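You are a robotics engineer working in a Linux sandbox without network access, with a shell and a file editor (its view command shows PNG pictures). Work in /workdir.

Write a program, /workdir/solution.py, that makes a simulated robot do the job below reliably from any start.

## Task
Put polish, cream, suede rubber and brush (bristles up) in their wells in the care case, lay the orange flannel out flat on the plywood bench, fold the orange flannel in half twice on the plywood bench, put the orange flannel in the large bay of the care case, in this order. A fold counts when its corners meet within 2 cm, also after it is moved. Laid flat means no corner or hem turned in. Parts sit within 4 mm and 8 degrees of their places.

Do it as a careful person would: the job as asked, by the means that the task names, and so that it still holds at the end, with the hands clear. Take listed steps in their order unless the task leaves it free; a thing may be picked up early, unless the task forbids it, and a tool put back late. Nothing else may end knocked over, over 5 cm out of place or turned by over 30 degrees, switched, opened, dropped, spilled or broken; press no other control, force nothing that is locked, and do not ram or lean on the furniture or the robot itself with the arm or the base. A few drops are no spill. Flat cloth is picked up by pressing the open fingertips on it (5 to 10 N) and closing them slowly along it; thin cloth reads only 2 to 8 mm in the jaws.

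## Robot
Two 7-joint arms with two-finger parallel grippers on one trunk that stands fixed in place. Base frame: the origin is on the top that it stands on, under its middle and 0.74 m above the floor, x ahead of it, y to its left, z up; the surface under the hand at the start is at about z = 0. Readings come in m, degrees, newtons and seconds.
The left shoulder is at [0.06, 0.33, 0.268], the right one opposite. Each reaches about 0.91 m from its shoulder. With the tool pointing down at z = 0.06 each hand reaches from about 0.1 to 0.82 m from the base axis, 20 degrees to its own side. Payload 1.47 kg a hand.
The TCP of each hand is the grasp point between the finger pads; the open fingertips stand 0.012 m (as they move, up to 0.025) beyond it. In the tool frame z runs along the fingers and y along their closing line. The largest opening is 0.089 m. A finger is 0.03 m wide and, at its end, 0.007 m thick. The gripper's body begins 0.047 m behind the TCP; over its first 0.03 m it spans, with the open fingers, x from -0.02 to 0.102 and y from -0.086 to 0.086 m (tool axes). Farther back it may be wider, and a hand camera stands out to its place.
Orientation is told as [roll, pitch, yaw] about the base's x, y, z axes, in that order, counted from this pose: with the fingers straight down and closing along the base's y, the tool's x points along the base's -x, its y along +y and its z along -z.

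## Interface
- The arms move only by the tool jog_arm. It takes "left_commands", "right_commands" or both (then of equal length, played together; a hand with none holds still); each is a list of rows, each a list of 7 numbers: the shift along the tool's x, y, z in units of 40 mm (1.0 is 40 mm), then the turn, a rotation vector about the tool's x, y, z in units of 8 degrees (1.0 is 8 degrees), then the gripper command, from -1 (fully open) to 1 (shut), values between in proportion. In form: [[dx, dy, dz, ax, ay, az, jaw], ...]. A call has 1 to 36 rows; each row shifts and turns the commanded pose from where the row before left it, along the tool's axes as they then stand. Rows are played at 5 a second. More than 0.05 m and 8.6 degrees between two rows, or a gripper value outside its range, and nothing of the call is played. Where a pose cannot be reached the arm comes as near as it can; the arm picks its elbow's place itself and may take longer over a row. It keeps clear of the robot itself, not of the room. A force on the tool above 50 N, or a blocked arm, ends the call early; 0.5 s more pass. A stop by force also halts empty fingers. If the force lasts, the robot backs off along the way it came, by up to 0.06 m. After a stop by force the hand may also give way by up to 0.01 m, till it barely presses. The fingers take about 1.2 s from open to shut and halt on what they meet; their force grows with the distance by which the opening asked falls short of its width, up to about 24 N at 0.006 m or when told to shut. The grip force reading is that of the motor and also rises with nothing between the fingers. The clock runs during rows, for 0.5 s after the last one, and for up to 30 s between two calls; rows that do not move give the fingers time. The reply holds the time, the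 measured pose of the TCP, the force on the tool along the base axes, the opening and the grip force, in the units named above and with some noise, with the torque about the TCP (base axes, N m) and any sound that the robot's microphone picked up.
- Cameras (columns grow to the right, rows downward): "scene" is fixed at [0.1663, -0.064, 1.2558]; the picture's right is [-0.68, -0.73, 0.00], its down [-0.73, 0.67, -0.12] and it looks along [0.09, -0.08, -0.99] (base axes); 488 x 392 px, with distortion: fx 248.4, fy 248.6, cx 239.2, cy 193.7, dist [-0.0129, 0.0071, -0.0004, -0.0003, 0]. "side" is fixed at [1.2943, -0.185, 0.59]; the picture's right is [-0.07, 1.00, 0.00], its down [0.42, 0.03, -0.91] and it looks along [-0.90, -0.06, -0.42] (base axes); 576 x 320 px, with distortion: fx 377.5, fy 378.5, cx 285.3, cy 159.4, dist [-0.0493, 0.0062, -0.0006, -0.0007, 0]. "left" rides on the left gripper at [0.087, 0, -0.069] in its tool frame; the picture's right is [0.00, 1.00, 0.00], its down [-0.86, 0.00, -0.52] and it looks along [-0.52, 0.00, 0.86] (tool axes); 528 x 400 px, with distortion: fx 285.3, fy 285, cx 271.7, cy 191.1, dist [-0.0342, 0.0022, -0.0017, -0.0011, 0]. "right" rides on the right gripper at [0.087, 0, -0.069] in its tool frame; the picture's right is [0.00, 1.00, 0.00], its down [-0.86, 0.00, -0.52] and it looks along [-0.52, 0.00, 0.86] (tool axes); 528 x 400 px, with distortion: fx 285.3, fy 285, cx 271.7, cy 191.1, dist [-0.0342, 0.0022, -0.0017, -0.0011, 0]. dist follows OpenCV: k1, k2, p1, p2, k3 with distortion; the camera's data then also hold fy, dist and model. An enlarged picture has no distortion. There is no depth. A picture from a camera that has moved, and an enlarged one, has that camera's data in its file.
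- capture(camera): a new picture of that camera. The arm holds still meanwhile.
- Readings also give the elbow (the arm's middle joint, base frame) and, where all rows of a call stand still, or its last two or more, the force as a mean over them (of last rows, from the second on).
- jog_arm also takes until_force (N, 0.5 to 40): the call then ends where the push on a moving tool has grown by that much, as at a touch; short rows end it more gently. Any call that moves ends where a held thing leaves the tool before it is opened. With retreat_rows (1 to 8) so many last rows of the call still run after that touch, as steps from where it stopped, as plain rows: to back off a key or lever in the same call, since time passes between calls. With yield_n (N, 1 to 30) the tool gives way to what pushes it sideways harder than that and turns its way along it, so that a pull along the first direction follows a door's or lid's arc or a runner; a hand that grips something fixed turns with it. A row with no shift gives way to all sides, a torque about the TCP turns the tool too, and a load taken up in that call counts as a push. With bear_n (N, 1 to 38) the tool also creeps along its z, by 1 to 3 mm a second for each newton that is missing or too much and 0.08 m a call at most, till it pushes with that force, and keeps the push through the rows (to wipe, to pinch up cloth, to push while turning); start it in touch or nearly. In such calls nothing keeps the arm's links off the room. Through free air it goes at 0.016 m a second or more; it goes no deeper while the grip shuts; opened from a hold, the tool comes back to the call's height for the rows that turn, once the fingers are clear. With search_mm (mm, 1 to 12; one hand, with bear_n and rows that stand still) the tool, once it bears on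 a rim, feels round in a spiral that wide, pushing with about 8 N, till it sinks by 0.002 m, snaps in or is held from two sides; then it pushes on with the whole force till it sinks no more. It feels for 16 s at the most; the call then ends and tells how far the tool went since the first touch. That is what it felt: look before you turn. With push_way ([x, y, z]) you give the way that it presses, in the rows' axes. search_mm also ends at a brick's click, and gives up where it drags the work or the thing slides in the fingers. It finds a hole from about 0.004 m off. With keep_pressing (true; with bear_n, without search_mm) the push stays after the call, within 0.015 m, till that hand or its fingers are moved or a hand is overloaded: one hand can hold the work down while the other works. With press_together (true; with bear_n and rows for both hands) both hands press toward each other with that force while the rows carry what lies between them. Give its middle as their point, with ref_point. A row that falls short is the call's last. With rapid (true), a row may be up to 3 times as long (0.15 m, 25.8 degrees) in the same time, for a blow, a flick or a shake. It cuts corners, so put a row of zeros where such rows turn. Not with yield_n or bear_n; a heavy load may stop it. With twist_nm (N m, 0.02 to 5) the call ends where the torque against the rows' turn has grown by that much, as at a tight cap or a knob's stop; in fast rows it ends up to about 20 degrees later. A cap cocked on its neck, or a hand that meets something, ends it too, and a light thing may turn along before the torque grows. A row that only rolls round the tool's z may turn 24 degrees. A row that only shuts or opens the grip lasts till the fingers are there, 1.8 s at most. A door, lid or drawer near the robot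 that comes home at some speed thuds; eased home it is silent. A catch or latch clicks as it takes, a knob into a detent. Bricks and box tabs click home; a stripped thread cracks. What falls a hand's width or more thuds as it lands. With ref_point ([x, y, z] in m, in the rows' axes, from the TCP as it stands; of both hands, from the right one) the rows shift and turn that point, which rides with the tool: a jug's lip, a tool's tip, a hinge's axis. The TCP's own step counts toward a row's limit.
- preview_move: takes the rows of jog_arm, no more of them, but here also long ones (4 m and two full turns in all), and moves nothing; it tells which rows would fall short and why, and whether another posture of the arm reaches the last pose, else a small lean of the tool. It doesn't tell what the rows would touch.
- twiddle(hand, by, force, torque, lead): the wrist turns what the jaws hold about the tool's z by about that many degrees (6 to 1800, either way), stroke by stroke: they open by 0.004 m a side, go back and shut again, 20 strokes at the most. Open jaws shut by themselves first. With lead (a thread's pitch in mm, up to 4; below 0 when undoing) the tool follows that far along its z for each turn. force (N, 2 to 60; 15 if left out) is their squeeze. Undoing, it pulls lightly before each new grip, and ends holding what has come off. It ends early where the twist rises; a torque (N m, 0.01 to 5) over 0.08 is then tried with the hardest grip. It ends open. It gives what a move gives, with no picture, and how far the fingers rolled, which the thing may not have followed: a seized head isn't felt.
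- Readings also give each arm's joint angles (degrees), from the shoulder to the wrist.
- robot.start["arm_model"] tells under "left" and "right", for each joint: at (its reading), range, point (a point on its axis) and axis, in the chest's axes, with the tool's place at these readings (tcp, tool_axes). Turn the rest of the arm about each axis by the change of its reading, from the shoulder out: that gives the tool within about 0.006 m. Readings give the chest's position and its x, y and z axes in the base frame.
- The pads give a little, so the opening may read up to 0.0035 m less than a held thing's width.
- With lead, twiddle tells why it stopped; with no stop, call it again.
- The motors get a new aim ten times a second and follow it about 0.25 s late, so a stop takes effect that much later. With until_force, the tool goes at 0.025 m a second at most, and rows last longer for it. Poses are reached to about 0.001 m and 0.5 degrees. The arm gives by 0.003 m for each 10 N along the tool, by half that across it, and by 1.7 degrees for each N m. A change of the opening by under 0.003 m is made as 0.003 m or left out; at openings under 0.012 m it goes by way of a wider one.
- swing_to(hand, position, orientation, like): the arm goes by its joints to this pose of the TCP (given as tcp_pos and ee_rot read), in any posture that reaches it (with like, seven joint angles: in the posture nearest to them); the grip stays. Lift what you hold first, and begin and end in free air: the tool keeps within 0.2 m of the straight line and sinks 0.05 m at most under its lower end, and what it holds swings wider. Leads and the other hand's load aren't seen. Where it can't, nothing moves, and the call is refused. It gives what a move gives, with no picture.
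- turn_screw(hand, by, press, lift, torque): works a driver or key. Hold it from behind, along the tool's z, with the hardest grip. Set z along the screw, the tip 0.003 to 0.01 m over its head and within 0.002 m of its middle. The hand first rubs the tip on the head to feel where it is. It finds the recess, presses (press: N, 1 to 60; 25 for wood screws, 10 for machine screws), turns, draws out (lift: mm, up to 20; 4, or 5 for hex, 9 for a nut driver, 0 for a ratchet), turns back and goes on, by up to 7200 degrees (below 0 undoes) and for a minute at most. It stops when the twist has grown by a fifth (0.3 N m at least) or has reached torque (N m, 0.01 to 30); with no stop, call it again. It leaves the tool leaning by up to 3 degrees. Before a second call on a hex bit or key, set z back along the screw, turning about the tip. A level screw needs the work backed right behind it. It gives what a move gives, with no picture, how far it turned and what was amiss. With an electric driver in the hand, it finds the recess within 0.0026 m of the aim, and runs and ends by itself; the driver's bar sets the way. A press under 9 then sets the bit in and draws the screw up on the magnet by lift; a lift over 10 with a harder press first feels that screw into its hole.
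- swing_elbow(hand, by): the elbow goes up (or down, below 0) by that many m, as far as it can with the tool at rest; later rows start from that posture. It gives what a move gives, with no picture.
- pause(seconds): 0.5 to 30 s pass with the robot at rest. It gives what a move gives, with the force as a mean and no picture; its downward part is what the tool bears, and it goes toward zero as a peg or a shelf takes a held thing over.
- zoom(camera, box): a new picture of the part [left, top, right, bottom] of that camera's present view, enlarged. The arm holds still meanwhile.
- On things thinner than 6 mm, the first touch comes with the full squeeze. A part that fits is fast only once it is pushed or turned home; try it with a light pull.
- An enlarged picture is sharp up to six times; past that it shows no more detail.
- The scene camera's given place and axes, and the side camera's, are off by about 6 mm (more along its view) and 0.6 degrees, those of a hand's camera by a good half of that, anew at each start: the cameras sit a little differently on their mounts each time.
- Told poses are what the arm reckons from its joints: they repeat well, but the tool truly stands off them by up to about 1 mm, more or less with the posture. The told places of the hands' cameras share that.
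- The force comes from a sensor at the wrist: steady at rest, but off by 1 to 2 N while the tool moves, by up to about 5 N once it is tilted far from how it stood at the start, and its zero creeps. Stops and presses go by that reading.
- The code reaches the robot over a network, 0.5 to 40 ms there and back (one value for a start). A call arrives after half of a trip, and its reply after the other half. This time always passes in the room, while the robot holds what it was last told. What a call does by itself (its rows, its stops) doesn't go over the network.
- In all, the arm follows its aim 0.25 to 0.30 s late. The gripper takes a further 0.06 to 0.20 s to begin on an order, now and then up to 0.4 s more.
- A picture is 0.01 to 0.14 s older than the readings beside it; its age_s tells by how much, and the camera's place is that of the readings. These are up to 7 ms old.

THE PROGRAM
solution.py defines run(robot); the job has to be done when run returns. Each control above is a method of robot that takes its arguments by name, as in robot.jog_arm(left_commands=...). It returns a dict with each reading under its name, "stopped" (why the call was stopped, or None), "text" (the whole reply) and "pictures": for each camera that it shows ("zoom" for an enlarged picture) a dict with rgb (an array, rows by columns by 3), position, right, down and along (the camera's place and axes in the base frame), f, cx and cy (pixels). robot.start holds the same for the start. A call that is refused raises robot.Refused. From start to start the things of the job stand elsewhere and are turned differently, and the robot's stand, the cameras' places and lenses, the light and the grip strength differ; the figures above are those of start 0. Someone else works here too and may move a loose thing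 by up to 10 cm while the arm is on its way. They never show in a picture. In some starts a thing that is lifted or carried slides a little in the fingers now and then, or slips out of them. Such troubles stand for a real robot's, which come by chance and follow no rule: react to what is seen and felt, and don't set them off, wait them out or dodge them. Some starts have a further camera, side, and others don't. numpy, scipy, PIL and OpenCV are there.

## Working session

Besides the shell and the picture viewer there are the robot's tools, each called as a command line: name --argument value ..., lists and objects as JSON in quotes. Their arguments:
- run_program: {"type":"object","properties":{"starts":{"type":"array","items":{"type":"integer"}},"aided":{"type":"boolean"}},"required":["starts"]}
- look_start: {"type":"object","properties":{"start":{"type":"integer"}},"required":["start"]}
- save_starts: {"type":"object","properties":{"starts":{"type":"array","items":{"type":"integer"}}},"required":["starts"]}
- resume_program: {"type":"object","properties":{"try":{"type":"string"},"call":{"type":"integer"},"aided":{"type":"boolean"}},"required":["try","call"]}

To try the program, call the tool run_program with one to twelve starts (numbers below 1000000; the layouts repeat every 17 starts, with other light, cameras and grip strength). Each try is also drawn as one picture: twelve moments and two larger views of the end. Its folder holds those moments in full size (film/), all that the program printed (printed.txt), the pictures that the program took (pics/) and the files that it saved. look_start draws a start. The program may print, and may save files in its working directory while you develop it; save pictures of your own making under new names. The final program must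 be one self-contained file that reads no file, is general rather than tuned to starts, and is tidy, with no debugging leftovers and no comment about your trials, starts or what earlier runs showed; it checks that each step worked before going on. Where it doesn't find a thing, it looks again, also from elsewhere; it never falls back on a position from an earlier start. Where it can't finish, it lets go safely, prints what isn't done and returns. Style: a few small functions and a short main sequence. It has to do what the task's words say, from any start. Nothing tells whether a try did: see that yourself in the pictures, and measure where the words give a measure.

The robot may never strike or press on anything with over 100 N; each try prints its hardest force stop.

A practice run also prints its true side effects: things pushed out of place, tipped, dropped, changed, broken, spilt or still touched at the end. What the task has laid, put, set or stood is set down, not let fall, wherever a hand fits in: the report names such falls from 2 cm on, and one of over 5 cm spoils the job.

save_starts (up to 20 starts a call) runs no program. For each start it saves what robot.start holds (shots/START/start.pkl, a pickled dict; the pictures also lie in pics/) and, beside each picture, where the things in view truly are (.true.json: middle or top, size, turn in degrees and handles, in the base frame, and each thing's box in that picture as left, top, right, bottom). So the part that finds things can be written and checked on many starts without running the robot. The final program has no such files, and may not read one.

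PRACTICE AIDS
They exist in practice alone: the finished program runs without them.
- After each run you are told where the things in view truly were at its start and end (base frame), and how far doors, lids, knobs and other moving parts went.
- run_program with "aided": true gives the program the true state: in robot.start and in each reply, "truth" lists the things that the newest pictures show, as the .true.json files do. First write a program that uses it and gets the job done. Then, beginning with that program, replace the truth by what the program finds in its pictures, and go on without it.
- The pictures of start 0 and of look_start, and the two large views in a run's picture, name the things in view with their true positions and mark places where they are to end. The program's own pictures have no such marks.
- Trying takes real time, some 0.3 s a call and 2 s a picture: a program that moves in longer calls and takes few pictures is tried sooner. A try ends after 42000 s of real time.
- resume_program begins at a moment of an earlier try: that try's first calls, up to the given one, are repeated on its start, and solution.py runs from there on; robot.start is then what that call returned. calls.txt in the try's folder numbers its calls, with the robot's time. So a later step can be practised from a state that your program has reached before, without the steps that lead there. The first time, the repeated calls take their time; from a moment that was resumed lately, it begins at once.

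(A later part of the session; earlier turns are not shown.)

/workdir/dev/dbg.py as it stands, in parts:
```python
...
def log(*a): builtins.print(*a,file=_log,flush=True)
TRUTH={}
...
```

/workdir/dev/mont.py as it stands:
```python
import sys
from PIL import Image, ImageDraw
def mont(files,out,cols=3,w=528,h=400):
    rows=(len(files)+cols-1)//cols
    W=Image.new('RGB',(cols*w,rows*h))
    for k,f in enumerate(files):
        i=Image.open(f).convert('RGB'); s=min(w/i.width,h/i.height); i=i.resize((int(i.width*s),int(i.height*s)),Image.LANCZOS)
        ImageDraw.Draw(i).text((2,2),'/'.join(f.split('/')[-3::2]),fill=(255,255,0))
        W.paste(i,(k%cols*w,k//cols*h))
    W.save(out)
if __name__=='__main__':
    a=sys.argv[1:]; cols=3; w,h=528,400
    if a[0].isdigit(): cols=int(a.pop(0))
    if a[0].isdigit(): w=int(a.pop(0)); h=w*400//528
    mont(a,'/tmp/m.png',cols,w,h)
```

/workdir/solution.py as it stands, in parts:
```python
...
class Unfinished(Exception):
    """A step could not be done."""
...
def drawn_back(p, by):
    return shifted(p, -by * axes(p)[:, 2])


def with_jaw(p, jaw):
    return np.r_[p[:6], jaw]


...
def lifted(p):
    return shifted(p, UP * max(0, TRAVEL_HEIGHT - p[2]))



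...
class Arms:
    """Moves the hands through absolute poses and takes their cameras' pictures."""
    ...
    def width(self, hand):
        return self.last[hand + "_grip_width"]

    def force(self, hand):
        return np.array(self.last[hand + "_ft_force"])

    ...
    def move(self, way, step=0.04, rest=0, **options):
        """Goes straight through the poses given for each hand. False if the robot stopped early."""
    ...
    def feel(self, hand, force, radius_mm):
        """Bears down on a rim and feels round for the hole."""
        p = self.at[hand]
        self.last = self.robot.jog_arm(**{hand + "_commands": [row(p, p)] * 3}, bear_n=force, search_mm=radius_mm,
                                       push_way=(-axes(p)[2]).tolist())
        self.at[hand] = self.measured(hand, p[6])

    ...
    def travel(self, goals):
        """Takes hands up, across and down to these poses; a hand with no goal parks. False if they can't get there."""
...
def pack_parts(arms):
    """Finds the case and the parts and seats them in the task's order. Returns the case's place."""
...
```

```bash
cd /workdir; cat dev/lib1.py dev/cl.py dev/e4.py; cat runs/017_start2/log.txt | cut -c1-220 | sed -n 1,60p
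```

```text
import numpy as np, cv2, pickle, json
from scipy.spatial.transform import Rotation as Rot
np.set_printoptions(precision=4, suppress=True, linewidth=200)
DOWN = np.diag([-1.0, 1.0, -1.0])
OPEN = 0.0887
SIDE = {'left': 1, 'right': -1}
def unit(v): v=np.asarray(v,float); return v/np.linalg.norm(v)
def heading(a): a=np.radians(a); return np.array([np.cos(a),np.sin(a),0.])
def bearing(v): return np.degrees(np.arctan2(v[1],v[0]))
def wrap(a,period=360): return (a+period/2)%period-period/2
def tip_out(w): return np.interp(w,[0,.018,.036,.053,.071,OPEN],[.0248,.0256,.0249,.0226,.0189,.0124])
def axes(p): return (Rot.from_rotvec([p[4],p[5],0],degrees=True)*Rot.from_euler('z',p[3],degrees=True)).as_matrix()@DOWN
def pose(xyz,yaw,w=OPEN,lean=0,toward=0):
    """lean: fingers point off the vertical by so many degrees, toward that bearing."""
    t=lean*heading(toward-90)
    return np.array([*xyz,yaw,t[0],t[1],w],float)
def to_pose(xyz,R,w,near):
    z=R[:,2]; ax=np.cross([0,0,-1.],z); s=np.linalg.norm(ax)
    t=ax/s*np.degrees(np.arctan2(s,-z[2])) if s>1e-9 else np.zeros(3)
    M=Rot.from_rotvec(-t,degrees=True).as_matrix()@R@DOWN
    return np.array([*xyz,near+wrap(bearing(M[:,0])-near),t[0],t[1],w])
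class Bot:
    def __init__(s, robot):
        s.r = robot; s.last = robot.start; s.cmd={}
        for h in SIDE:
            j=s.last[h+'_joint angles']; p=s.last[h+'_tcp_pos']
            az=bearing([p[0]-.06,p[1]-.33*SIDE[h]])
            w=s.last[h+'_grip_width']
            s.cmd[h]=np.array([0,0,0,az+SIDE[h]*(180+j[6]),0,0,w if w>0.007 else 0]); s.cmd[h]=s.measured(h)
    def measured(s,h):
        R=Rot.from_euler('xyz',s.last[h+'_ee_rot'],degrees=True).as_matrix()@DOWN
        return to_pose(s.last[h+'_tcp_pos'],R,s.cmd[h][6],s.cmd[h][3])
    def rows(s,way,step=0.04,turn=8.0,rest=0):
        n=len(next(iter(way.values()))); cur={h:s.cmd[h] for h in way}; path={h:[cur[h]] for h in way}
        for i in range(n):
            k=1
            for h in way:
                d=way[h][i]-cur[h]
                k=max(k,int(np.ceil(max(np.linalg.norm(d[:3])/step,np.linalg.norm(d[3:6])/turn)-1e-6)))
            for h in way:
                path[h]+=list(np.linspace(cur[h],way[h][i],k+1)[1:]); cur[h]=way[h][i]
        out={}
        for h in way:
            P=path[h]+[path[h][-1]]*rest; out[h]=[]
            for a,b in zip(P,P[1:]):
                A=axes(a)
                out[h].append([float(v) for v in (*(A.T@(b[:3]-a[:3])/.04),*(Rot.from_matrix(A.T@axes(b)).as_rotvec(degrees=True)/8),np.clip(1-2*b[6]/OPEN,-1,1))])
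        return out
    def move(s,way,step=0.04,rest=0,turn=8.0,**kw):
        way={h:np.atleast_2d(np.array(w,float)) for h,w in way.items()}
        rows=s.rows(way,step,turn,rest); n=len(next(iter(rows.values())))
        for i in range(0,n,36):
            s.last=s.r.jog_arm(**{h+'_commands':r[i:i+36] for h,r in rows.items()},**kw)
            if s.last['stopped']: break
        ok=not s.last['stopped']
        if not ok and 'until_force' not in kw: print('STOP',s.last['stopped'])
        for h in way:
            if ok: s.cmd[h]=way[h][-1].copy()
        for k in range(3):
            if ok and not kw and any(np.linalg.norm((s.measured(h)-s.cmd[h])[:3])>0.004 for h in way):
                print('lag',[(s.measured(h)-s.cmd[h])[:3] for h in way]); s.last=s.r.pause(seconds=0.5)
        for h in way:
            m=s.measured(h); e=m-s.cmd[h]; m[6]=way[h][-1][6]
            F=np.array(s.last[h+'_ft_force']); press=F[2] if F[2]>2.5 else 0
            m[2]-=press*0.0003
            far=np.linalg.norm(e[:3])>0.005 or np.linalg.norm(e[3:6])>2.5
            if far and ok and not kw: print('SHORT',h,e,s.last['text'][:300].split('clock')[0])
            if far or not ok: s.cmd[h]=m
            elif kw or np.linalg.norm((m-s.cmd[h])[:3])>0.0015: s.cmd[h][:3]=m[:3]
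        return ok
    def show(s,h,tag=''):
        r=s.last; print(tag,h,'t',r['clock'],'pose',s.measured(h)[:6],'F',r[h+'_ft_force'],'w',r[h+'_grip_width'],r[h+'_gripper_force'],'J',r[h+'_joint angles'])
    def shot(s,cam,box=None):
        r=s.r.capture(camera=cam) if box is None else s.r.zoom(camera=cam,box=[int(v) for v in box])
        s.truth={t['name']:t for t in r.get('truth',[])}
        return r['pictures'][cam if box is None else 'zoom']
def cam_pose(at,yaw,height,tilt=20):
    """tool pose with the fingers leaning back so that the camera looks down on `at`."""
    p=pose([0,0,0],yaw,OPEN,tilt,yaw+180); R=axes(p)
    look=R@unit([-np.sin(np.radians(20)),0,np.cos(np.radians(20))])
    cam=np.array([at[0],at[1],0])+look*height/look[2]
    p[:3]=cam-R@[0.087,0,-0.069]; return p
import builtins
_log=open('log.txt','w')
def print(*a): builtins.print(*a,file=_log,flush=True)
FILM=[]
def film(b,tag,cam='side',box=(340,60,576,250)):
    p=b.shot(cam,box); t=b.truth.get('orange flannel',{})
    im=p['rgb'].copy(); cv2.putText(im,tag,(3,30),0,0.7,(255,255,255),2); cv2.imwrite('f%02d.jpg'%len(FILM),im[...,::-1]); FILM.append(tag)
    print(tag,t.get('own_corners'),t.get('lies_open'),{k:v for k,v in t.items() if k not in('name','centre','corners','own_corners','lies_open')})
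    return np.array(t['own_corners']) if t else None
def tip(xyz,yaw,w,lean=0,toward=0):
    """pose whose lowest fingertip edge stands at xyz"""
    p=pose(xyz,yaw,w,lean,toward); R=axes(p); p[:3]-=R[:,2]*tip_out(w)
    p[:3]+=R[:,0]*np.clip(R[2,0]*0.06,-0.011,0.011); return p
def up(p,dz): q=np.array(p); q[2]+=dz; return q
def shut(p,w=0): q=np.array(p); q[6]=w; return q
def pinch(b,at,force=7):
    """at: hand -> pose with the tips on the bench"""
    b.move({h:up(p,0.012) for h,p in at.items()},step=0.02)
    b.move({h:up(p,0.003) for h,p in at.items()},step=0.005)
    w=max(p[6] for p in at.values()); n=int(np.ceil((w-0.009)/0.007))
    way={h:[b.cmd[h]]*3+[shut(b.cmd[h],w) for w in np.linspace(p[6],0.009,n+1)[1:]]+[shut(b.cmd[h])]*3 for h,p in at.items()}
    b.move(way,bear_n=force)
    for h in at: b.show(h,'pinched')
L=0.28
HOME={'left':pose([0.40,0.24,0.16],180,0.04),'right':pose([0.42,-0.18,0.16],-180,0.04)}
def lay_path(case,fwd,span,yaw):
    ym=case[1]+0.345; far=case[0]+0.14
    if fwd: prof=[(0.33,0.33,15),(far-0.34,0.29,35),(far-0.26,0.235,35),(far-0.13,0.08,25),(far-0.07,0.03,10),(far-0.03,0.004,0)]
    else: prof=[(0.42,0.33,0),(far+0.05,0.27,-25),(far-0.02,0.2,-25),(far-0.15,0.08,-10),(far-0.21,0.03,0),(far-0.245,0.004,0)]
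    return {h:[tip([x,ym+SIDE[h]*span/2,z],yaw[h],0,l,180) for x,z,l in prof] for h in yaw}
def lay_plan(b,pts,ins,w,case):
    best=None
    for order in ((0,1),(1,0)):
        P=dict(zip(SIDE,[pts[i] for i in order])); N=dict(zip(SIDE,[ins[i] for i in order]))
        turn=wrap(90-bearing(P['left']-P['right'])); opts={}
        fwd=abs(wrap(bearing(ins[0]+ins[1])+turn))>90
        for h in SIDE:
            opts[h]=[]
            for y in yaws(h,bearing(N[h])+90):
                ye=y+turn+wrap((180 if fwd else 0)-bearing(N[h])-turn)
                for lean in (0,10,-10,20,-20):
                    a=tip(P[h],y,w,lean,y); e=lay_path(case,fwd,0.22,{h:ye})[h]
                    way=[up(a,0.05),a,up(a,0.05),e[0],e[1]]
                    m=path_room({h:way},2)
                    if m>-0.005: opts[h].append((way,abs(lean)*0.0005))
        for (l,cl),(r,cr) in itertools.product(opts['left'],opts['right']):
            m=min(0.02,path_room({'left':l,'right':r},2))-cl-cr
            if best is None or m>best[0]: best=(m,l,r,fwd)
    return best
def lay(b,pts,ins,case,w=0.03,tag=''):
    m,l,r,fwd=lay_plan(b,pts,ins,w,case); print('plan',m,fwd,l[1],r[1],l[3][3],r[3][3])
    yaw={'left':l[3][3],'right':r[3][3]}
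    b.move({'left':HOME['left']+[0,0,0,l[0][3]-180,0,0,0],'right':HOME['right']+[0,0,0,r[0][3]+180,0,0,0]})
    b.move({'left':l[0],'right':r[0]})
    pinch(b,{'left':l[1],'right':r[1]})
    d=min(0.22,np.linalg.norm(pts[0]-pts[1]))
    b.move({'left':[shut(l[2]),lay_path(case,fwd,d,yaw)['left'][0]],'right':[shut(r[2]),lay_path(case,fwd,d,yaw)['right'][0]]},step=0.025,turn=6,rest=3)
    f0=b.last['left_ft_force'][1]-b.last['right_ft_force'][1]
    for d in np.arange(0.2,0.262,0.005):
        b.move({h:p[0] for h,p in lay_path(case,fwd,d,yaw).items()},rest=1); f=(b.last['left_ft_force'][1]-b.last['right_ft_force'][1]-f0)/2
        print('span %.3f %.1f'%(d,f),b.last['left_grip_width'],b.last['right_grip_width'])
        if f<-1.5: break
    d-=0.003
    film(b,tag+'taut','scene',sbox(b,[0.36,0.19,0.2])); path=lay_path(case,fwd,d,yaw)
    b.move({h:p[1] for h,p in path.items()},step=0.025,rest=3); film(b,tag+'back','scene',sbox(b,[0.36,0.19,0.1]))
    b.move({h:p[2:] for h,p in path.items()},step=0.025)
    s=np.array([1 if fwd else -1,0,0,0,0,0,0])
    b.move({h:[b.cmd[h]]*2+[shut(b.cmd[h]+s*x/2,x) for x in (0.008,0.016,0.024,0.032,0.032)] for h in SIDE},bear_n=4); film(b,tag+'open','scene',sbox(b,[0.4,0.19,0.0]))
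    b.move({h:up(b.cmd[h],0.08) for h in SIDE},step=0.02)
    return top(b,case,tag)
def sbox(b,at,half=0.25):
    p=b.r.start['pictures']['scene'] if 'scene' in b.r.start['pictures'] else b.shot('scene')
    d=np.array(at)-p['position']; z=d@p['along']; u=p['f']*(d@p['right'])/z+p['cx']; v=p['f']*(d@p['down'])/z+p['cy']; r=p['f']*half/z
    return [max(0,u-r*1.25),max(0,v-r),min(487,u+r*1.25),min(391,v+r)]
def top(b,case,tag):
    b.move({'left':cam_pose([0.40,case[1]+0.34],180,0.38,10),'right':HOME['right']},rest=2)
    return film(b,tag+'top','left',(100,0,444,260))
L=0.255
def run(robot):
    b=Bot(robot); T={t['name']:t for t in robot.start['truth']}
    case=np.array(T['wooden care case']['centre']); C=np.array(T['orange flannel']['own_corners']); C[:,2]=0
    a,c=C[2],C[3]; e=unit(a-c); n=np.cross(e,[0,0,1.]); br=bearing(e)%360
    if n@(np.array(T['orange flannel']['centre'])-a)<0: n=-n
    mid=np.array(T['orange flannel']['centre'])*[1,1,0]
    w=0.04
    A=tip(a+unit(mid-a)*0.022,br,w); B=tip(c+unit(mid-c)*0.022,br-360,w)
    b.move({'left':pose([0.35,0.2,0.15],br,w),'right':pose([0.42,-0.15,0.15],br-360,w)})
    b.move({'left':up(A,0.07),'right':up(B,0.07)}); b.show('left'); b.show('right')
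    r=robot.preview_move(left_commands=[[0,-4,0,0,0,0,0]]); print(r)
    pinch(b,{'left':A,'right':B})
    film(b,'pinch')
    ym=case[1]+0.36; xf=case[0]+0.11
    def both(x,z,d,lean=0): return {'left':tip([x,ym+d/2,z],90,0,lean,180),'right':tip([x,ym-d/2,z],-270,0,lean,180)}
    b.move({h:up(b.cmd[h],0.05) for h in SIDE},step=0.02)
    b.move(both(0.36,0.30,0.19,20),step=0.02,turn=5,rest=3); film(b,'up'); b.show('left'); b.show('right')
    for d in (0.20,0.21,0.22,0.23):
        b.move(both(0.36,0.30,d,20),rest=3); print(d,b.last['left_ft_force'],b.last['right_ft_force'],b.last['left_grip_width'],b.last['right_grip_width'])
        if abs(b.last['left_ft_force'][1]-b.last['right_ft_force'][1])>4: break
    film(b,'taut')
    b.move(both(0.22,0.27,d,40),step=0.02,rest=3); film(b,'back'); b.show('left'); b.show('right')
    b.move(both(0.31,0.17,d,40),step=0.02); film(b,'lay1')
    b.move(both(xf-0.08,0.04,d,30),step=0.02); film(b,'lay2')
    b.move(both(xf-0.015,0.012,d,20),step=0.02); film(b,'lay3')
    b.move({h:shut(b.cmd[h],0.04) for h in SIDE},rest=3); film(b,'open')
    b.move({h:up(b.cmd[h],0.1) for h in SIDE},step=0.02)
    b.move({'left':cam_pose([xf-0.13,ym],180,0.40),'right':pose([0.42,-0.2,0.2],-200)},rest=2); b.show('left'); film(b,'top','left',(110,0,434,245))
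measure_part t=56 ('polish', ([0.222, -0.315, 0.024], 0, [0.4, -0.1, -0.5, 0]))
measure_part t=71 ('cream', ([0.214, 0.076, 0.021], 92, [-0.4, -2.1, 0.3, 89]))
measure_part t=85 ('rubber', ([0.129, -0.071, 0.012], 0, [0.3, 0.3, 0.0, 0]))
  no travel t 93.9 {'left': [0.23, -0.2, 0.17, 140.0, 5.14, 6.13]}
  no travel t 93.9 {'left': [0.21, -0.2, 0.17, 0.0, -0.0, -8.0]}
measure_part t=102 ('brush', ([0.222, -0.195, 0.028], 0, [0.3, 0.1, 0.0, 0]))
  no travel t 110.8 {'left': [0.22, -0.32, 0.12, 84.24, -0.0, -0.0]}
  no travel t 110.8 {'left': [0.22, -0.32, 0.12, 129.24, -0.0, -0.0]}
  no travel t 110.8 {'left': [0.22, -0.32, 0.12, 219.24, -0.0, -0.0]}
  no travel t 110.8 {'left': [0.22, -0.32, 0.12, 174.24, -0.0, -0.0]}
  no travel t 110.8 {'left': [0.22, -0.32, 0.12, -50.76, -0.0, -0.0]}
  no travel t 110.8 {'left': [0.22, -0.32, 0.12, 61.74, -0.0, -0.0]}
  no travel t 110.8 {'left': [0.22, -0.32, 0.12, 241.74, -0.0, -0.0]}
  no travel t 110.8 {'left': [0.22, -0.32, 0.12, 106.74, -0.0, -0.0]}
  no travel t 110.8 {'left': [0.22, -0.32, 0.12, 39.24, -0.0, -0.0]}
  no travel t 110.8 {'left': [0.22, -0.32, 0.12, 151.74, -0.0, -0.0]}
  no travel t 110.8 {'left': [0.22, -0.32, 0.12, 196.74, -0.0, -0.0]}
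approach t=116 left [0.22, -0.32, 0.05, 241.74, -12.33, 6.63] [263. -14.   2.] of 20
still_there t=116 True
pick t=121 (True, 0.0536)
case_still_at t=125 (np.True_, np.True_)
  feel [  1.1   1.4 -10. ] 
  release at [ 0.4543 -0.0936  0.0539] [-4.5  0.8  5.9] 0.0531
  no outline polish 1
  no outline polish 2
measure_part t=155 ('polish', None)
measure_part t=171 ('polish', ([0.475, -0.161, 0.04], 0, [-1.4, -0.9, -1.5, 0]))
approach t=182 right [0.47, -0.16, 0.06, -229.02, -0.0, 0.0] [-218.    0.   -0.] of 20
still_there t=182 True
pick t=188 (True, 0.0541)
case_still_at t=190 (np.False_, None)
  release at [ 0.4755 -0.1603  0.0655] [ 0.7 -0.1  0.8] 0.0541
  POSTURE right [ 0.41 -0.11  0.14] [ 48.  -1.   0. 139. -47.  51. 121.] [32.5, -1.3, 15.2, 139.4, -47.2, 51.3, 121.3]
measure_part t=208 ('polish', ([0.475, -0.161, 0.04], 0, [-1.2, -1.5, -1.5, 0]))
approach t=214 right [0.47, -0.16, 0.06, -228.43, -0.0, 0.0] [-218.    0.   -0.] of 20
still_there t=214 True
pick t=219 (True, 0.0541)
case_still_at t=221 (np.False_, None)
  release at [ 0.4751 -0.1611  0.0651] [0.4 0.1 1.3] 0.0541
  POSTURE right [ 0.41 -0.11  0.14] [ 47.  -2.   0. 140. -47.  51. 121.] [32.3, -1.5, 15.1, 139.4, -46.7, 51.3, 120.4]
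measure_part t=239 ('polish', ([0.474, -0.162, 0.044], 5, [-1.3, -2.8, 2.9, 0]))
approach t=248 left [0.47, -0.16, 0.07, 139.33, -4.57, 2.7] [142.  -0.   0.] of 20
still_there t=248 True
pick t=253 (True, 0.0531)
case_still_at t=255 (np.False_, None)
  release at [ 0.4755 -0.1601  0.0694] [-0.5 -0.3  0.9] 0.0531
measure_part t=279 ('polish', ([0.472, -0.162, 0.04], 0, [-1.7, -0.7, -1.5, 0]))
approach t=291 left [0.47, -0.16, 0.06, 162.21, -0.0, -0.0] [142.   0.  -0.] of 20
still_there t=291 True
pick t=296 (True, 0.0529)
case_still_at t=298 (np.False_, None)
  release at [ 0.4723 -0.1622  0.0656] [-0.4 -0.4  0.6] 0.0529
measure_part t=321 ('polish', ([0.471, -0.163, 0.04], 0, [-0.7, -1.1, -1.5, 0]))
approach t=328 right [0.47, -0.16, 0.06, -54.66, -0.0, -0.0] [-38.   0.  -0.] of 20
still_there t=328 True
pick t=333 (True, 0.0541)
case_still_at t=335 (np.False_, None)
  release at [ 0.4713 -0.1634  0.0647] [ 0.4 -0.1  0.5] 0.0541
measure_part t=354 ('polish', ([0.473, -0.163, 0.044], 0, [0.7, -0.9, 2.8, 0]))
approach t=358 right [0.47, -0.16, 0.07, -44.43, 0.26, 0.43] [-38.   0.   0.] of 20
```

View /workdir/start0/pics/000_scene.png

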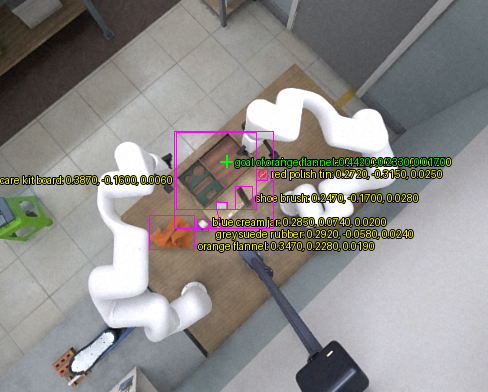

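View /workdir/start0/pics/000_side.png

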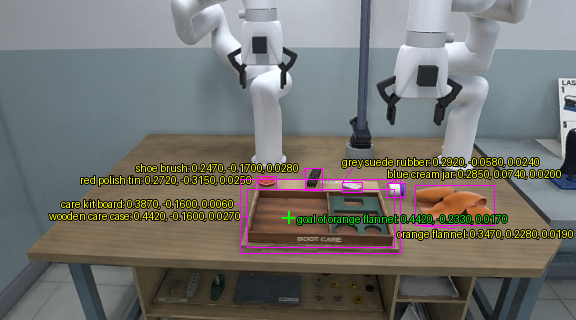

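```bash
cd /workdir/runs/017_start2; ls; sed -n 90,106p calls.txt | cut -c1-330; ls pics | head -60 | tr '\n' ' '
```

```text
calls.txt
case190.pkl
case221.pkl
case255.pkl
case298.pkl
case335.pkl
case366.pkl
case397.pkl
case428.pkl
case459.pkl
case491.pkl
case527.pkl
fail1.pkl
fail2.pkl
film
film.png
log.txt
pics
printed.txt
solution.py
90 119.1 s jog_arm
91 120.8 s jog_arm
92 124.6 s jog_arm
93 124.6 s capture
94 126.5 s jog_arm
95 128.0 s jog_arm
96 145.8 s jog_arm
97 147.6 s jog_arm
98 148.7 s jog_arm
99 150.2 s pause
100 151.3 s jog_arm
101 152.2 s swing_to
102 152.2 s preview_move
103 153.5 s jog_arm
104 153.5 s zoom
105 155.3 s swing_to
106 155.4 s zoom
000_left.json 000_left.png 000_right.json 000_right.png 000_scene.json 000_scene.png 000_side.json 000_side.png 004_left.json 004_left.png 006_zoom.json 006_zoom.png 008_zoom.json 008_zoom.png 013_zoom.json 013_zoom.png 015_zoom.json 015_zoom.png 019_zoom.json 019_zoom.png 024_zoom.json 024_zoom.png 026_zoom.json 026_zoom.png 030_left.json 030_left.png 036_zoom.json 036_zoom.png 043_zoom.json 043_zoom.png 048_zoom.json 048_zoom.png 050_left.json 050_left.png 052_left.json 052_left.png 055_zoom.json 055_zoom.png 059_zoom.json 059_zoom.png 061_zoom.json 061_zoom.png 065_left.json 065_left.png 069_zoom.json 069_zoom.png 073_zoom.json 073_zoom.png 077_zoom.json 077_zoom.png 081_left.json 081_left.png 085_zoom.json 085_zoom.png 089_zoom.json 089_zoom.png 097_zoom.json 097_zoom.png 100_zoom.json 100_zoom.png 
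```

```bash
cd /workdir; cat > dev/x5.py <<'EOF'
def run(robot):
    arms=Arms(robot)
    def tell(tag):
        r=arms.robot.capture(camera='scene'); t=TRUTH['wooden care case']; log(tag,r['clock'],t['centre'],t.get('turn'),{k:v for k,v in t.items() if k in('yaw','tilt')},arms.at['left'],arms.force('left'),arms.last['text'][:200].split('clock')[0])
    arms.at['left'][6]=0
    tell('start')
    arms.feel('left',6,4); tell('felt')
    arms.move({'left':with_jaw(arms.at['left'],0.0591)},rest=1); tell('opened')
    arms.move({'left':drawn_back(arms.at['left'],0.04)},step=0.015); tell('backed')
    arms.move({'left':lifted(arms.at['left'])}); tell('lifted')
EOF
cat src/p[1-4].py dev/dbg.py dev/x5.py > solution.py
```

```text
(no output)
```

resume_program --try "017_start2" --call 95 --aided true

```text
start 2: the program crashed; ended at 125 s after 1 calls; force stops 0; side effects: none; picture: runs/018_start2/film.png
truly, at the start (base frame, m): red polish tin middle [0.222, -0.315, 0.025], turned 90.0 degrees; blue cream jar middle [0.214, 0.078, 0.021], turned -174.0 degrees; shoe brush middle [0.222, -0.195, 0.028], turned 90.0 degrees; grey suede rubber middle [0.129, -0.071, 0.012], turned 142.0 degrees; orange flannel middle [0.283, 0.155, 0.016], its own corners [[0.351, 0.185, 0.001], [0.253, 0.227, 0.002], [0.185, 0.129, 0.01], [0.363, 0.089, 0.006]], 30% lying open; plywood bench top [0.152, -0.21, 0.0], turned 90.0 degrees; large bay of the care case top [0.392, -0.233, 0.017], turned 90.0 degrees; wooden care case middle [0.392, -0.16, 0.027], turned 90.0 degrees; care kit board middle [0.337, -0.16, 0.006], turned 90.0 degrees
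truly, at the end (base frame, m): red polish tin middle [0.222, -0.315, 0.025], turned 90.0 degrees; blue cream jar middle [0.214, 0.078, 0.021], turned -174.0 degrees; shoe brush middle [0.222, -0.195, 0.028], turned 90.0 degrees; grey suede rubber middle [0.129, -0.071, 0.012], turned 142.0 degrees; orange flannel middle [0.283, 0.155, 0.016], its own corners [[0.351, 0.185, 0.001], [0.253, 0.227, 0.002], [0.185, 0.129, 0.01], [0.363, 0.089, 0.006]], 30% lying open; plywood bench top [0.152, -0.21, 0.0], turned 90.0 degrees; large bay of the care case top [0.392, -0.233, 0.017], turned 90.0 degrees
Traceback (most recent call last):
  File "solution.py", line 957, in run
    tell('start')
    ~~~~^^^^^^^^^
  File "solution.py", line 955, in tell
    r=arms.robot.capture(camera='scene'); t=TRUTH['wooden care case']; log(tag,r['clock'],t['centre'],t.get('turn'),{k:v for k,v in t.items() if k in('yaw','tilt')},arms.at['left'],arms.force('left'),arms.last['text'][:200].split('clock')[0])
                                            ~~~~~^^^^^^^^^^^^^^^^^^^^
KeyError: 'wooden care case'
```

```bash
cd /workdir; cat > dev/x5.py <<'EOF'
def run(robot):
    arms=Arms(robot)
    def tell(tag):
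        r=arms.robot.zoom(camera='side',box=[200,100,520,290]); t=TRUTH.get('wooden care case',{}); log(tag,r['clock'],t,arms.at['left'],arms.force('left'),arms.last['text'][:200].split('clock')[0])
    arms.at['left'][6]=0
    tell('start')
    arms.feel('left',6,4); tell('felt')
    arms.move({'left':with_jaw(arms.at['left'],0.0591)},rest=1); tell('opened')
    arms.move({'left':drawn_back(arms.at['left'],0.04)},step=0.015); tell('backed')
    arms.move({'left':lifted(arms.at['left'])}); tell('lifted')
EOF
cat src/p[1-4].py dev/dbg.py dev/x5.py > solution.py
```

```text
(no output)
```

resume_program --try "017_start2" --call 95 --aided true

```text
start 2: the program crashed; ended at 125 s after 1 calls; force stops 0; side effects: none; picture: runs/019_start2/film.png
truly, at the start (base frame, m): red polish tin middle [0.222, -0.315, 0.025], turned 90.0 degrees; blue cream jar middle [0.214, 0.078, 0.021], turned -174.0 degrees; shoe brush middle [0.222, -0.195, 0.028], turned 90.0 degrees; grey suede rubber middle [0.129, -0.071, 0.012], turned 142.0 degrees; orange flannel middle [0.283, 0.155, 0.016], its own corners [[0.351, 0.185, 0.001], [0.253, 0.227, 0.002], [0.185, 0.129, 0.01], [0.363, 0.089, 0.006]], 30% lying open; plywood bench top [0.152, -0.21, 0.0], turned 90.0 degrees; large bay of the care case top [0.392, -0.233, 0.017], turned 90.0 degrees; wooden care case middle [0.392, -0.16, 0.027], turned 90.0 degrees; care kit board middle [0.337, -0.16, 0.006], turned 90.0 degrees
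truly, at the end (base frame, m): red polish tin middle [0.222, -0.315, 0.025], turned 90.0 degrees; blue cream jar middle [0.214, 0.078, 0.021], turned -174.0 degrees; shoe brush middle [0.222, -0.195, 0.028], turned 90.0 degrees; grey suede rubber middle [0.129, -0.071, 0.012], turned 142.0 degrees; orange flannel middle [0.283, 0.155, 0.016], its own corners [[0.351, 0.185, 0.001], [0.253, 0.227, 0.002], [0.185, 0.129, 0.01], [0.363, 0.089, 0.006]], 30% lying open; plywood bench top [0.152, -0.21, 0.0], turned 90.0 degrees; large bay of the care case top [0.392, -0.233, 0.017], turned 90.0 degrees
Traceback (most recent call last):
  File "solution.py", line 957, in run
    tell('start')
    ~~~~^^^^^^^^^
  File "solution.py", line 955, in tell
    r=arms.robot.zoom(camera='side',box=[200,100,520,290]); t=TRUTH.get('wooden care case',{}); log(tag,r['clock'],t,arms.at['left'],arms.force('left'),arms.last['text'][:200].split('clock')[0])
                                                                                                        ~^^^^^^^^^
KeyError: 'clock'
```

```bash
cd /workdir; sed -i "s/r\['clock'\]/arms.last['clock']/" dev/x5.py; cat src/p[1-4].py dev/dbg.py dev/x5.py > solution.py
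```

```text
(no output)
```

resume_program --try "017_start2" --call 95 --aided true

```text
start 2: the program ran to its end; ended at 141 s after 9 calls; force stops 0; side effects: none; picture: runs/020_start2/film.png
truly, at the start (base frame, m): red polish tin middle [0.222, -0.315, 0.025], turned 90.0 degrees; blue cream jar middle [0.214, 0.078, 0.021], turned -174.0 degrees; shoe brush middle [0.222, -0.195, 0.028], turned 90.0 degrees; grey suede rubber middle [0.129, -0.071, 0.012], turned 142.0 degrees; orange flannel middle [0.283, 0.155, 0.016], its own corners [[0.351, 0.185, 0.001], [0.253, 0.227, 0.002], [0.185, 0.129, 0.01], [0.363, 0.089, 0.006]], 30% lying open; plywood bench top [0.152, -0.21, 0.0], turned 90.0 degrees; large bay of the care case top [0.392, -0.233, 0.017], turned 90.0 degrees; wooden care case middle [0.392, -0.16, 0.027], turned 90.0 degrees; care kit board middle [0.337, -0.16, 0.006], turned 90.0 degrees
truly, at the end (base frame, m): red polish tin middle [0.222, -0.315, 0.025], turned 90.0 degrees; blue cream jar middle [0.214, 0.078, 0.021], turned -174.0 degrees; shoe brush middle [0.222, -0.195, 0.028], turned 90.0 degrees; grey suede rubber middle [0.129, -0.071, 0.012], turned 142.0 degrees; orange flannel middle [0.283, 0.155, 0.016], its own corners [[0.351, 0.185, 0.001], [0.253, 0.227, 0.002], [0.185, 0.129, 0.01], [0.363, 0.089, 0.006]], 30% lying open; plywood bench top [0.152, -0.21, 0.0], turned 90.0 degrees; large bay of the care case top [0.392, -0.233, 0.017], turned 90.0 degrees
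```

```bash
cd /workdir; cut -c1-420 runs/020_start2/log.txt; ls runs/020_start2/pics; python dev/mont.py 3 500 runs/020_start2/pics/*zoom.png
```

```text
start 124.7 {} [  0.7201   0.3816   0.2109 200.3424  -5.3761  -1.0319   0.    ] [-0.3 -0.2  0.2] 
  feel [  0.1   0.2 -79.8] 
felt 137.2 {} [  0.7202   0.3818   0.1311 200.4424  -5.3743  -1.0413   0.    ] [-0.3 -0.1  0.4] 
opened 139.2 {} [  0.7202   0.3822   0.131  200.3349  -4.9664  -0.9863   0.0591] [-0.1 -0.1  0.4] 
backed 140.3 {} [  0.7187   0.3858   0.1709 200.4349  -4.9647  -0.995    0.0591] [-0.3 -0.2 -0.4] 
lifted 141.0 {} [  0.7188   0.3856   0.1707 200.3349  -4.9664  -0.9863   0.0591] [-0.4 -0.2  0.1] 
116_zoom.json
116_zoom.png
119_zoom.json
119_zoom.png
121_zoom.json
121_zoom.png
123_zoom.json
123_zoom.png
125_zoom.json
125_zoom.png
```

View /tmp/m.png

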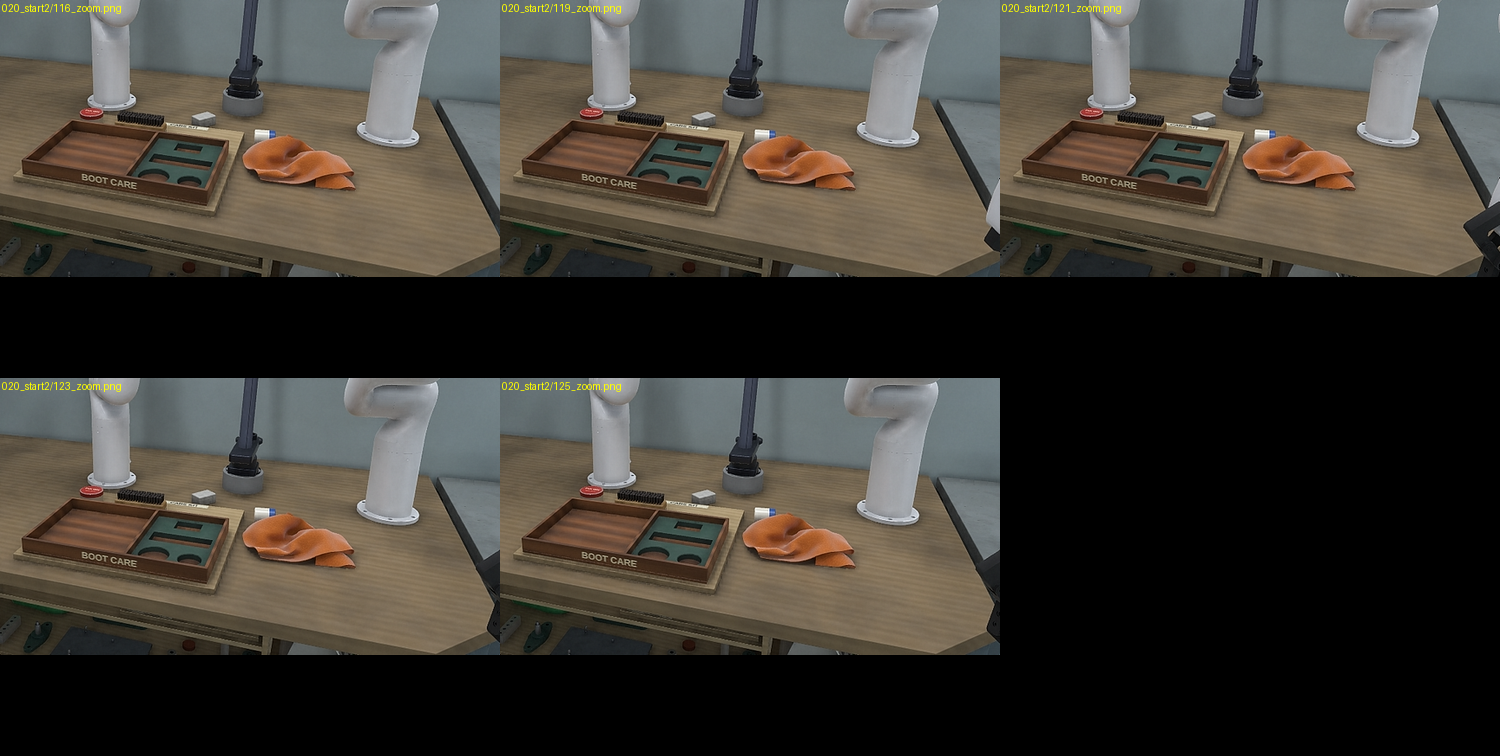

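```bash
cd /workdir; head -5 runs/020_start2/calls.txt; wc -l runs/020_start2/calls.txt; sed -n 76,92p runs/017_start2/calls.txt | tr '\n' ';'; echo; diff <(head -95 runs/020_start2/calls.txt) <(head -95 runs/017_start2/calls.txt) | head -20
```

```text
1 4.2 s swing_to
2 5.6 s swing_to
3 5.6 s capture
4 6.8 s swing_to
5 6.8 s zoom
104 runs/020_start2/calls.txt
76 100.8 s swing_to;77 100.8 s preview_move;78 101.5 s jog_arm;79 101.5 s zoom;80 103.0 s jog_arm;81 105.3 s swing_to;82 105.3 s zoom;83 110.8 s swing_to;84 114.7 s swing_to;85 114.7 s preview_move;86 115.6 s jog_arm;87 115.6 s preview_move;88 115.6 s capture;89 117.2 s jog_arm;90 119.1 s jog_arm;91 120.8 s jog_arm;92 124.6 s jog_arm;
95c95
< 95 124.7 s jog_arm
---
> 95 128.0 s jog_arm
```

View /workdir/runs/020_start2/film.png

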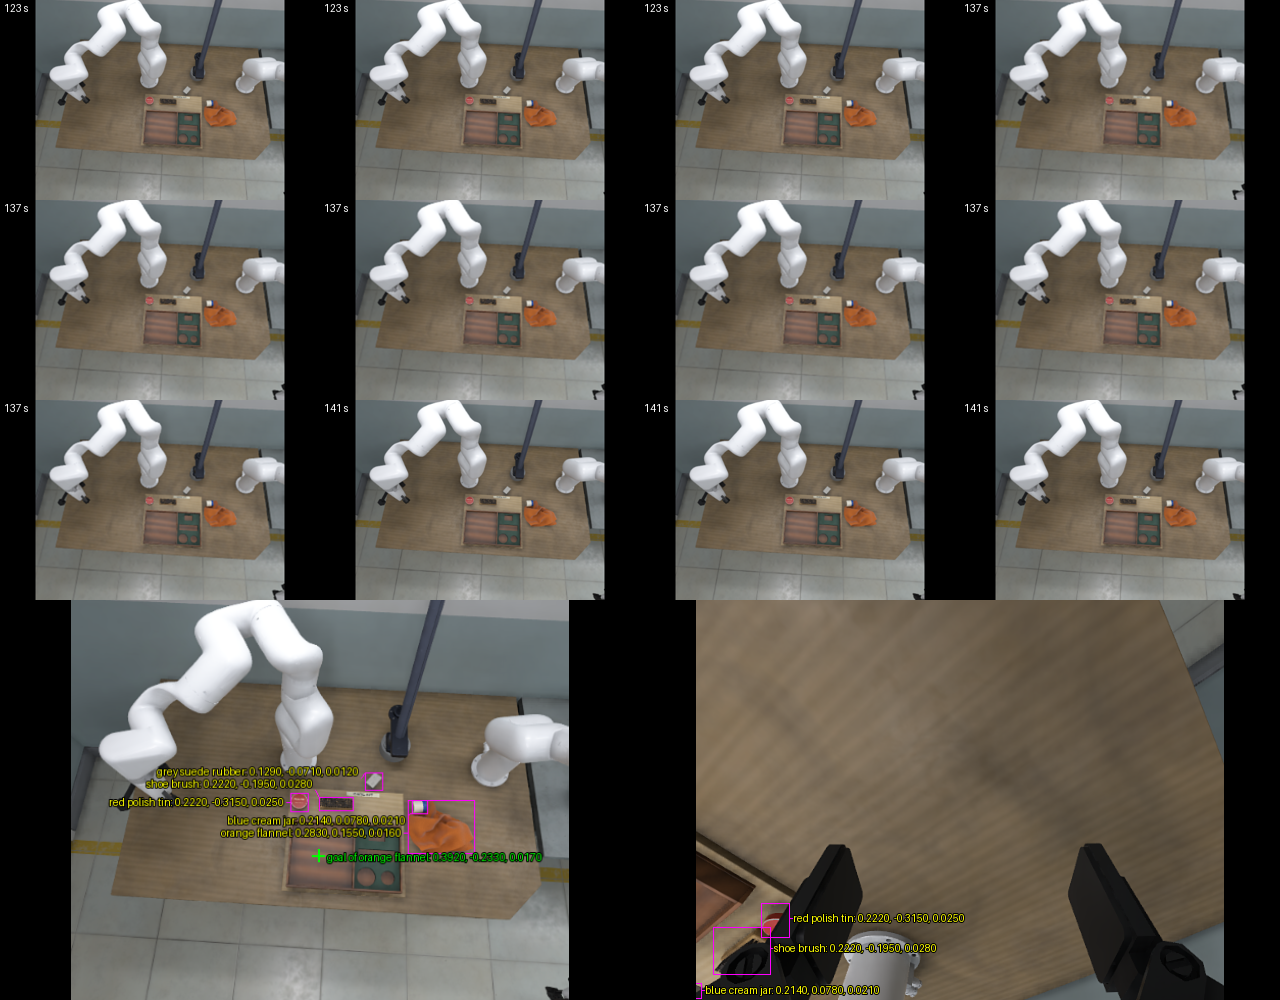

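```bash
cd /workdir; cat > dev/x5.py <<'EOF'
def tell(arms,hand,tag):
    arms.robot.zoom(camera='side',box=[200,100,520,290]); t=TRUTH.get('wooden care case',{}); log(tag,arms.last['clock'],t.get('centre'),t.get('turn'),arms.at[hand],arms.force(hand),arms.width(hand),arms.last['text'][:200].split('clock')[0])
def back_off(arms,hand,jaw):
    tell(arms,hand,'set')
    arms.move({hand: with_jaw(arms.at[hand], jaw)}, rest=1); tell(arms,hand,'opened')
    arms.move({hand: drawn_back(arms.at[hand], 0.04)}, step=0.015); tell(arms,hand,'backed')
    arms.move({hand: lifted(arms.at[hand])}); tell(arms,hand,'lifted')
    raise Unfinished('stop')
def run(robot):
    arms=Arms(robot)
    try: case=pack_parts(arms); arms.travel({}); log('DONE',case)
    except Unfinished as e: log('UNFINISHED',e)
EOF
(cat src/p[1-4].py dev/dbg.py; sed '/^def run/,$d' dev/x3.py; cat dev/x5.py) > solution.py
```

```text
(no output)
```

run_program --starts '[2]' --aided true

```text
start 2: the program ran to its end; ended at 118 s after 110 calls; force stops 0; side effects: none; picture: runs/021_start2/film.png
truly, at the start (base frame, m): red polish tin middle [0.222, -0.315, 0.025], turned 90.0 degrees; blue cream jar middle [0.214, 0.078, 0.021], turned -174.0 degrees; shoe brush middle [0.222, -0.195, 0.028], turned 90.0 degrees; grey suede rubber middle [0.129, -0.071, 0.012], turned 142.0 degrees; orange flannel middle [0.283, 0.155, 0.016], its own corners [[0.351, 0.185, 0.001], [0.253, 0.227, 0.002], [0.185, 0.129, 0.01], [0.363, 0.089, 0.006]], 30% lying open; plywood bench top [0.152, -0.21, 0.0], turned 90.0 degrees; large bay of the care case top [0.392, -0.233, 0.017], turned 90.0 degrees; wooden care case middle [0.392, -0.16, 0.027], turned 90.0 degrees; care kit board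 middle [0.337, -0.16, 0.006], turned 90.0 degrees
truly, at the end (base frame, m): red polish tin middle [0.452, -0.094, 0.03], turned 106.0 degrees; blue cream jar middle [0.214, 0.078, 0.021], turned -174.0 degrees; shoe brush middle [0.222, -0.195, 0.028], turned 90.0 degrees; grey suede rubber middle [0.129, -0.071, 0.012], turned 142.0 degrees; orange flannel middle [0.283, 0.155, 0.016], its own corners [[0.351, 0.185, 0.001], [0.253, 0.227, 0.002], [0.185, 0.129, 0.01], [0.363, 0.089, 0.006]], 30% lying open; plywood bench top [0.152, -0.21, 0.0], turned 90.0 degrees; large bay of the care case top [0.392, -0.233, 0.017], turned 90.0 degrees; wooden care case middle [0.392, -0.161, 0.027], turned 90.0 degrees; care kit board middle [0.337, -0.16, 0.006], turned 90.0 degrees
```

```bash
cd /workdir; tail -9 runs/021_start2/log.txt | cut -c1-250;  python dev/mont.py 2 600 $(ls runs/021_start2/pics/*zoom.png | tail -4)
```

```text
still_there t=100 True
pick t=105 (True, 0.0541)
case_still_at t=109 (np.True_, np.True_)
  feel [-0.6 -0.4 -8.4] 
set 114.6 [0.392, -0.161, 0.027] None [  0.4514  -0.0945   0.0567  82.1    -13.7681   1.9105   0.    ] [-0.5  0.   1.2] 0.0541 
opened 115.9 [0.392, -0.161, 0.027] None [  0.4514  -0.0945   0.0566  82.1    -13.7681   1.9105   0.0601] [-0.4 -0.4  0.4] 0.0607 
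backed 117.1 [0.392, -0.161, 0.027] None [  0.4528  -0.084    0.095   82.1    -13.7681   1.9105   0.0601] [-0.3 -0.3  0.3] 0.0607 
lifted 118.2 [0.392, -0.161, 0.027] None [  0.4527  -0.0847   0.1349  82.1    -13.7681   1.9105   0.0601] [-0.7 -0.3  0.4] 0.0607 
UNFINISHED stop
```

View /tmp/m.png

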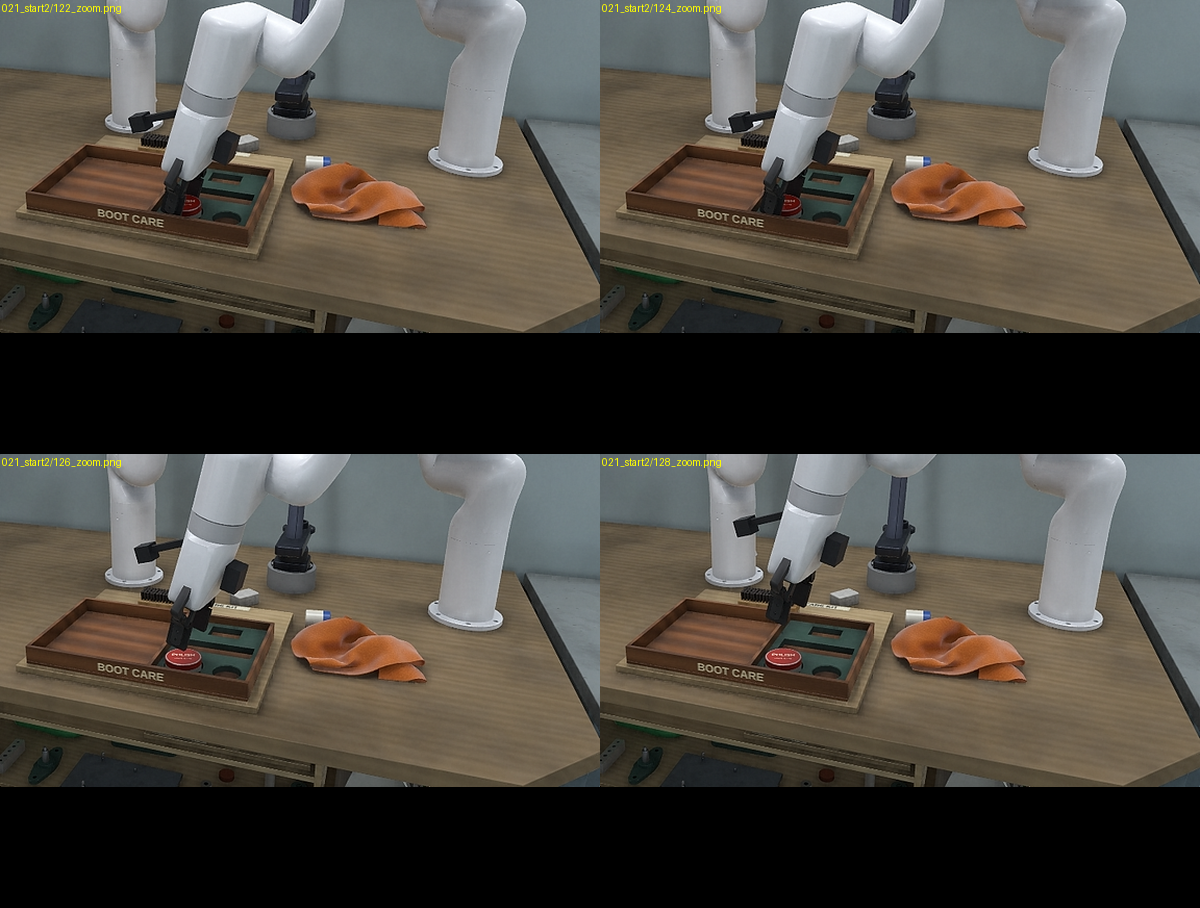

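```bash
cd /workdir; ls runs/009_start6 runs/007_start1 | tr '\n' ' '; python dev/mont.py 5 320 runs/009_start6/f*.jpg runs/009_start8/f*.jpg
```

```text
runs/007_start1: calls.txt f00.jpg f01.jpg f02.jpg f03.jpg f04.jpg f05.jpg f06.jpg f07.jpg f08.jpg f09.jpg f10.jpg f11.jpg film film.png log.txt pics printed.txt solution.py  runs/009_start6: calls.txt f00.jpg f01.jpg f02.jpg f03.jpg f04.jpg f05.jpg f06.jpg f07.jpg f08.jpg f09.jpg f10.jpg f11.jpg film film.png log.txt pics printed.txt solution.py 
```

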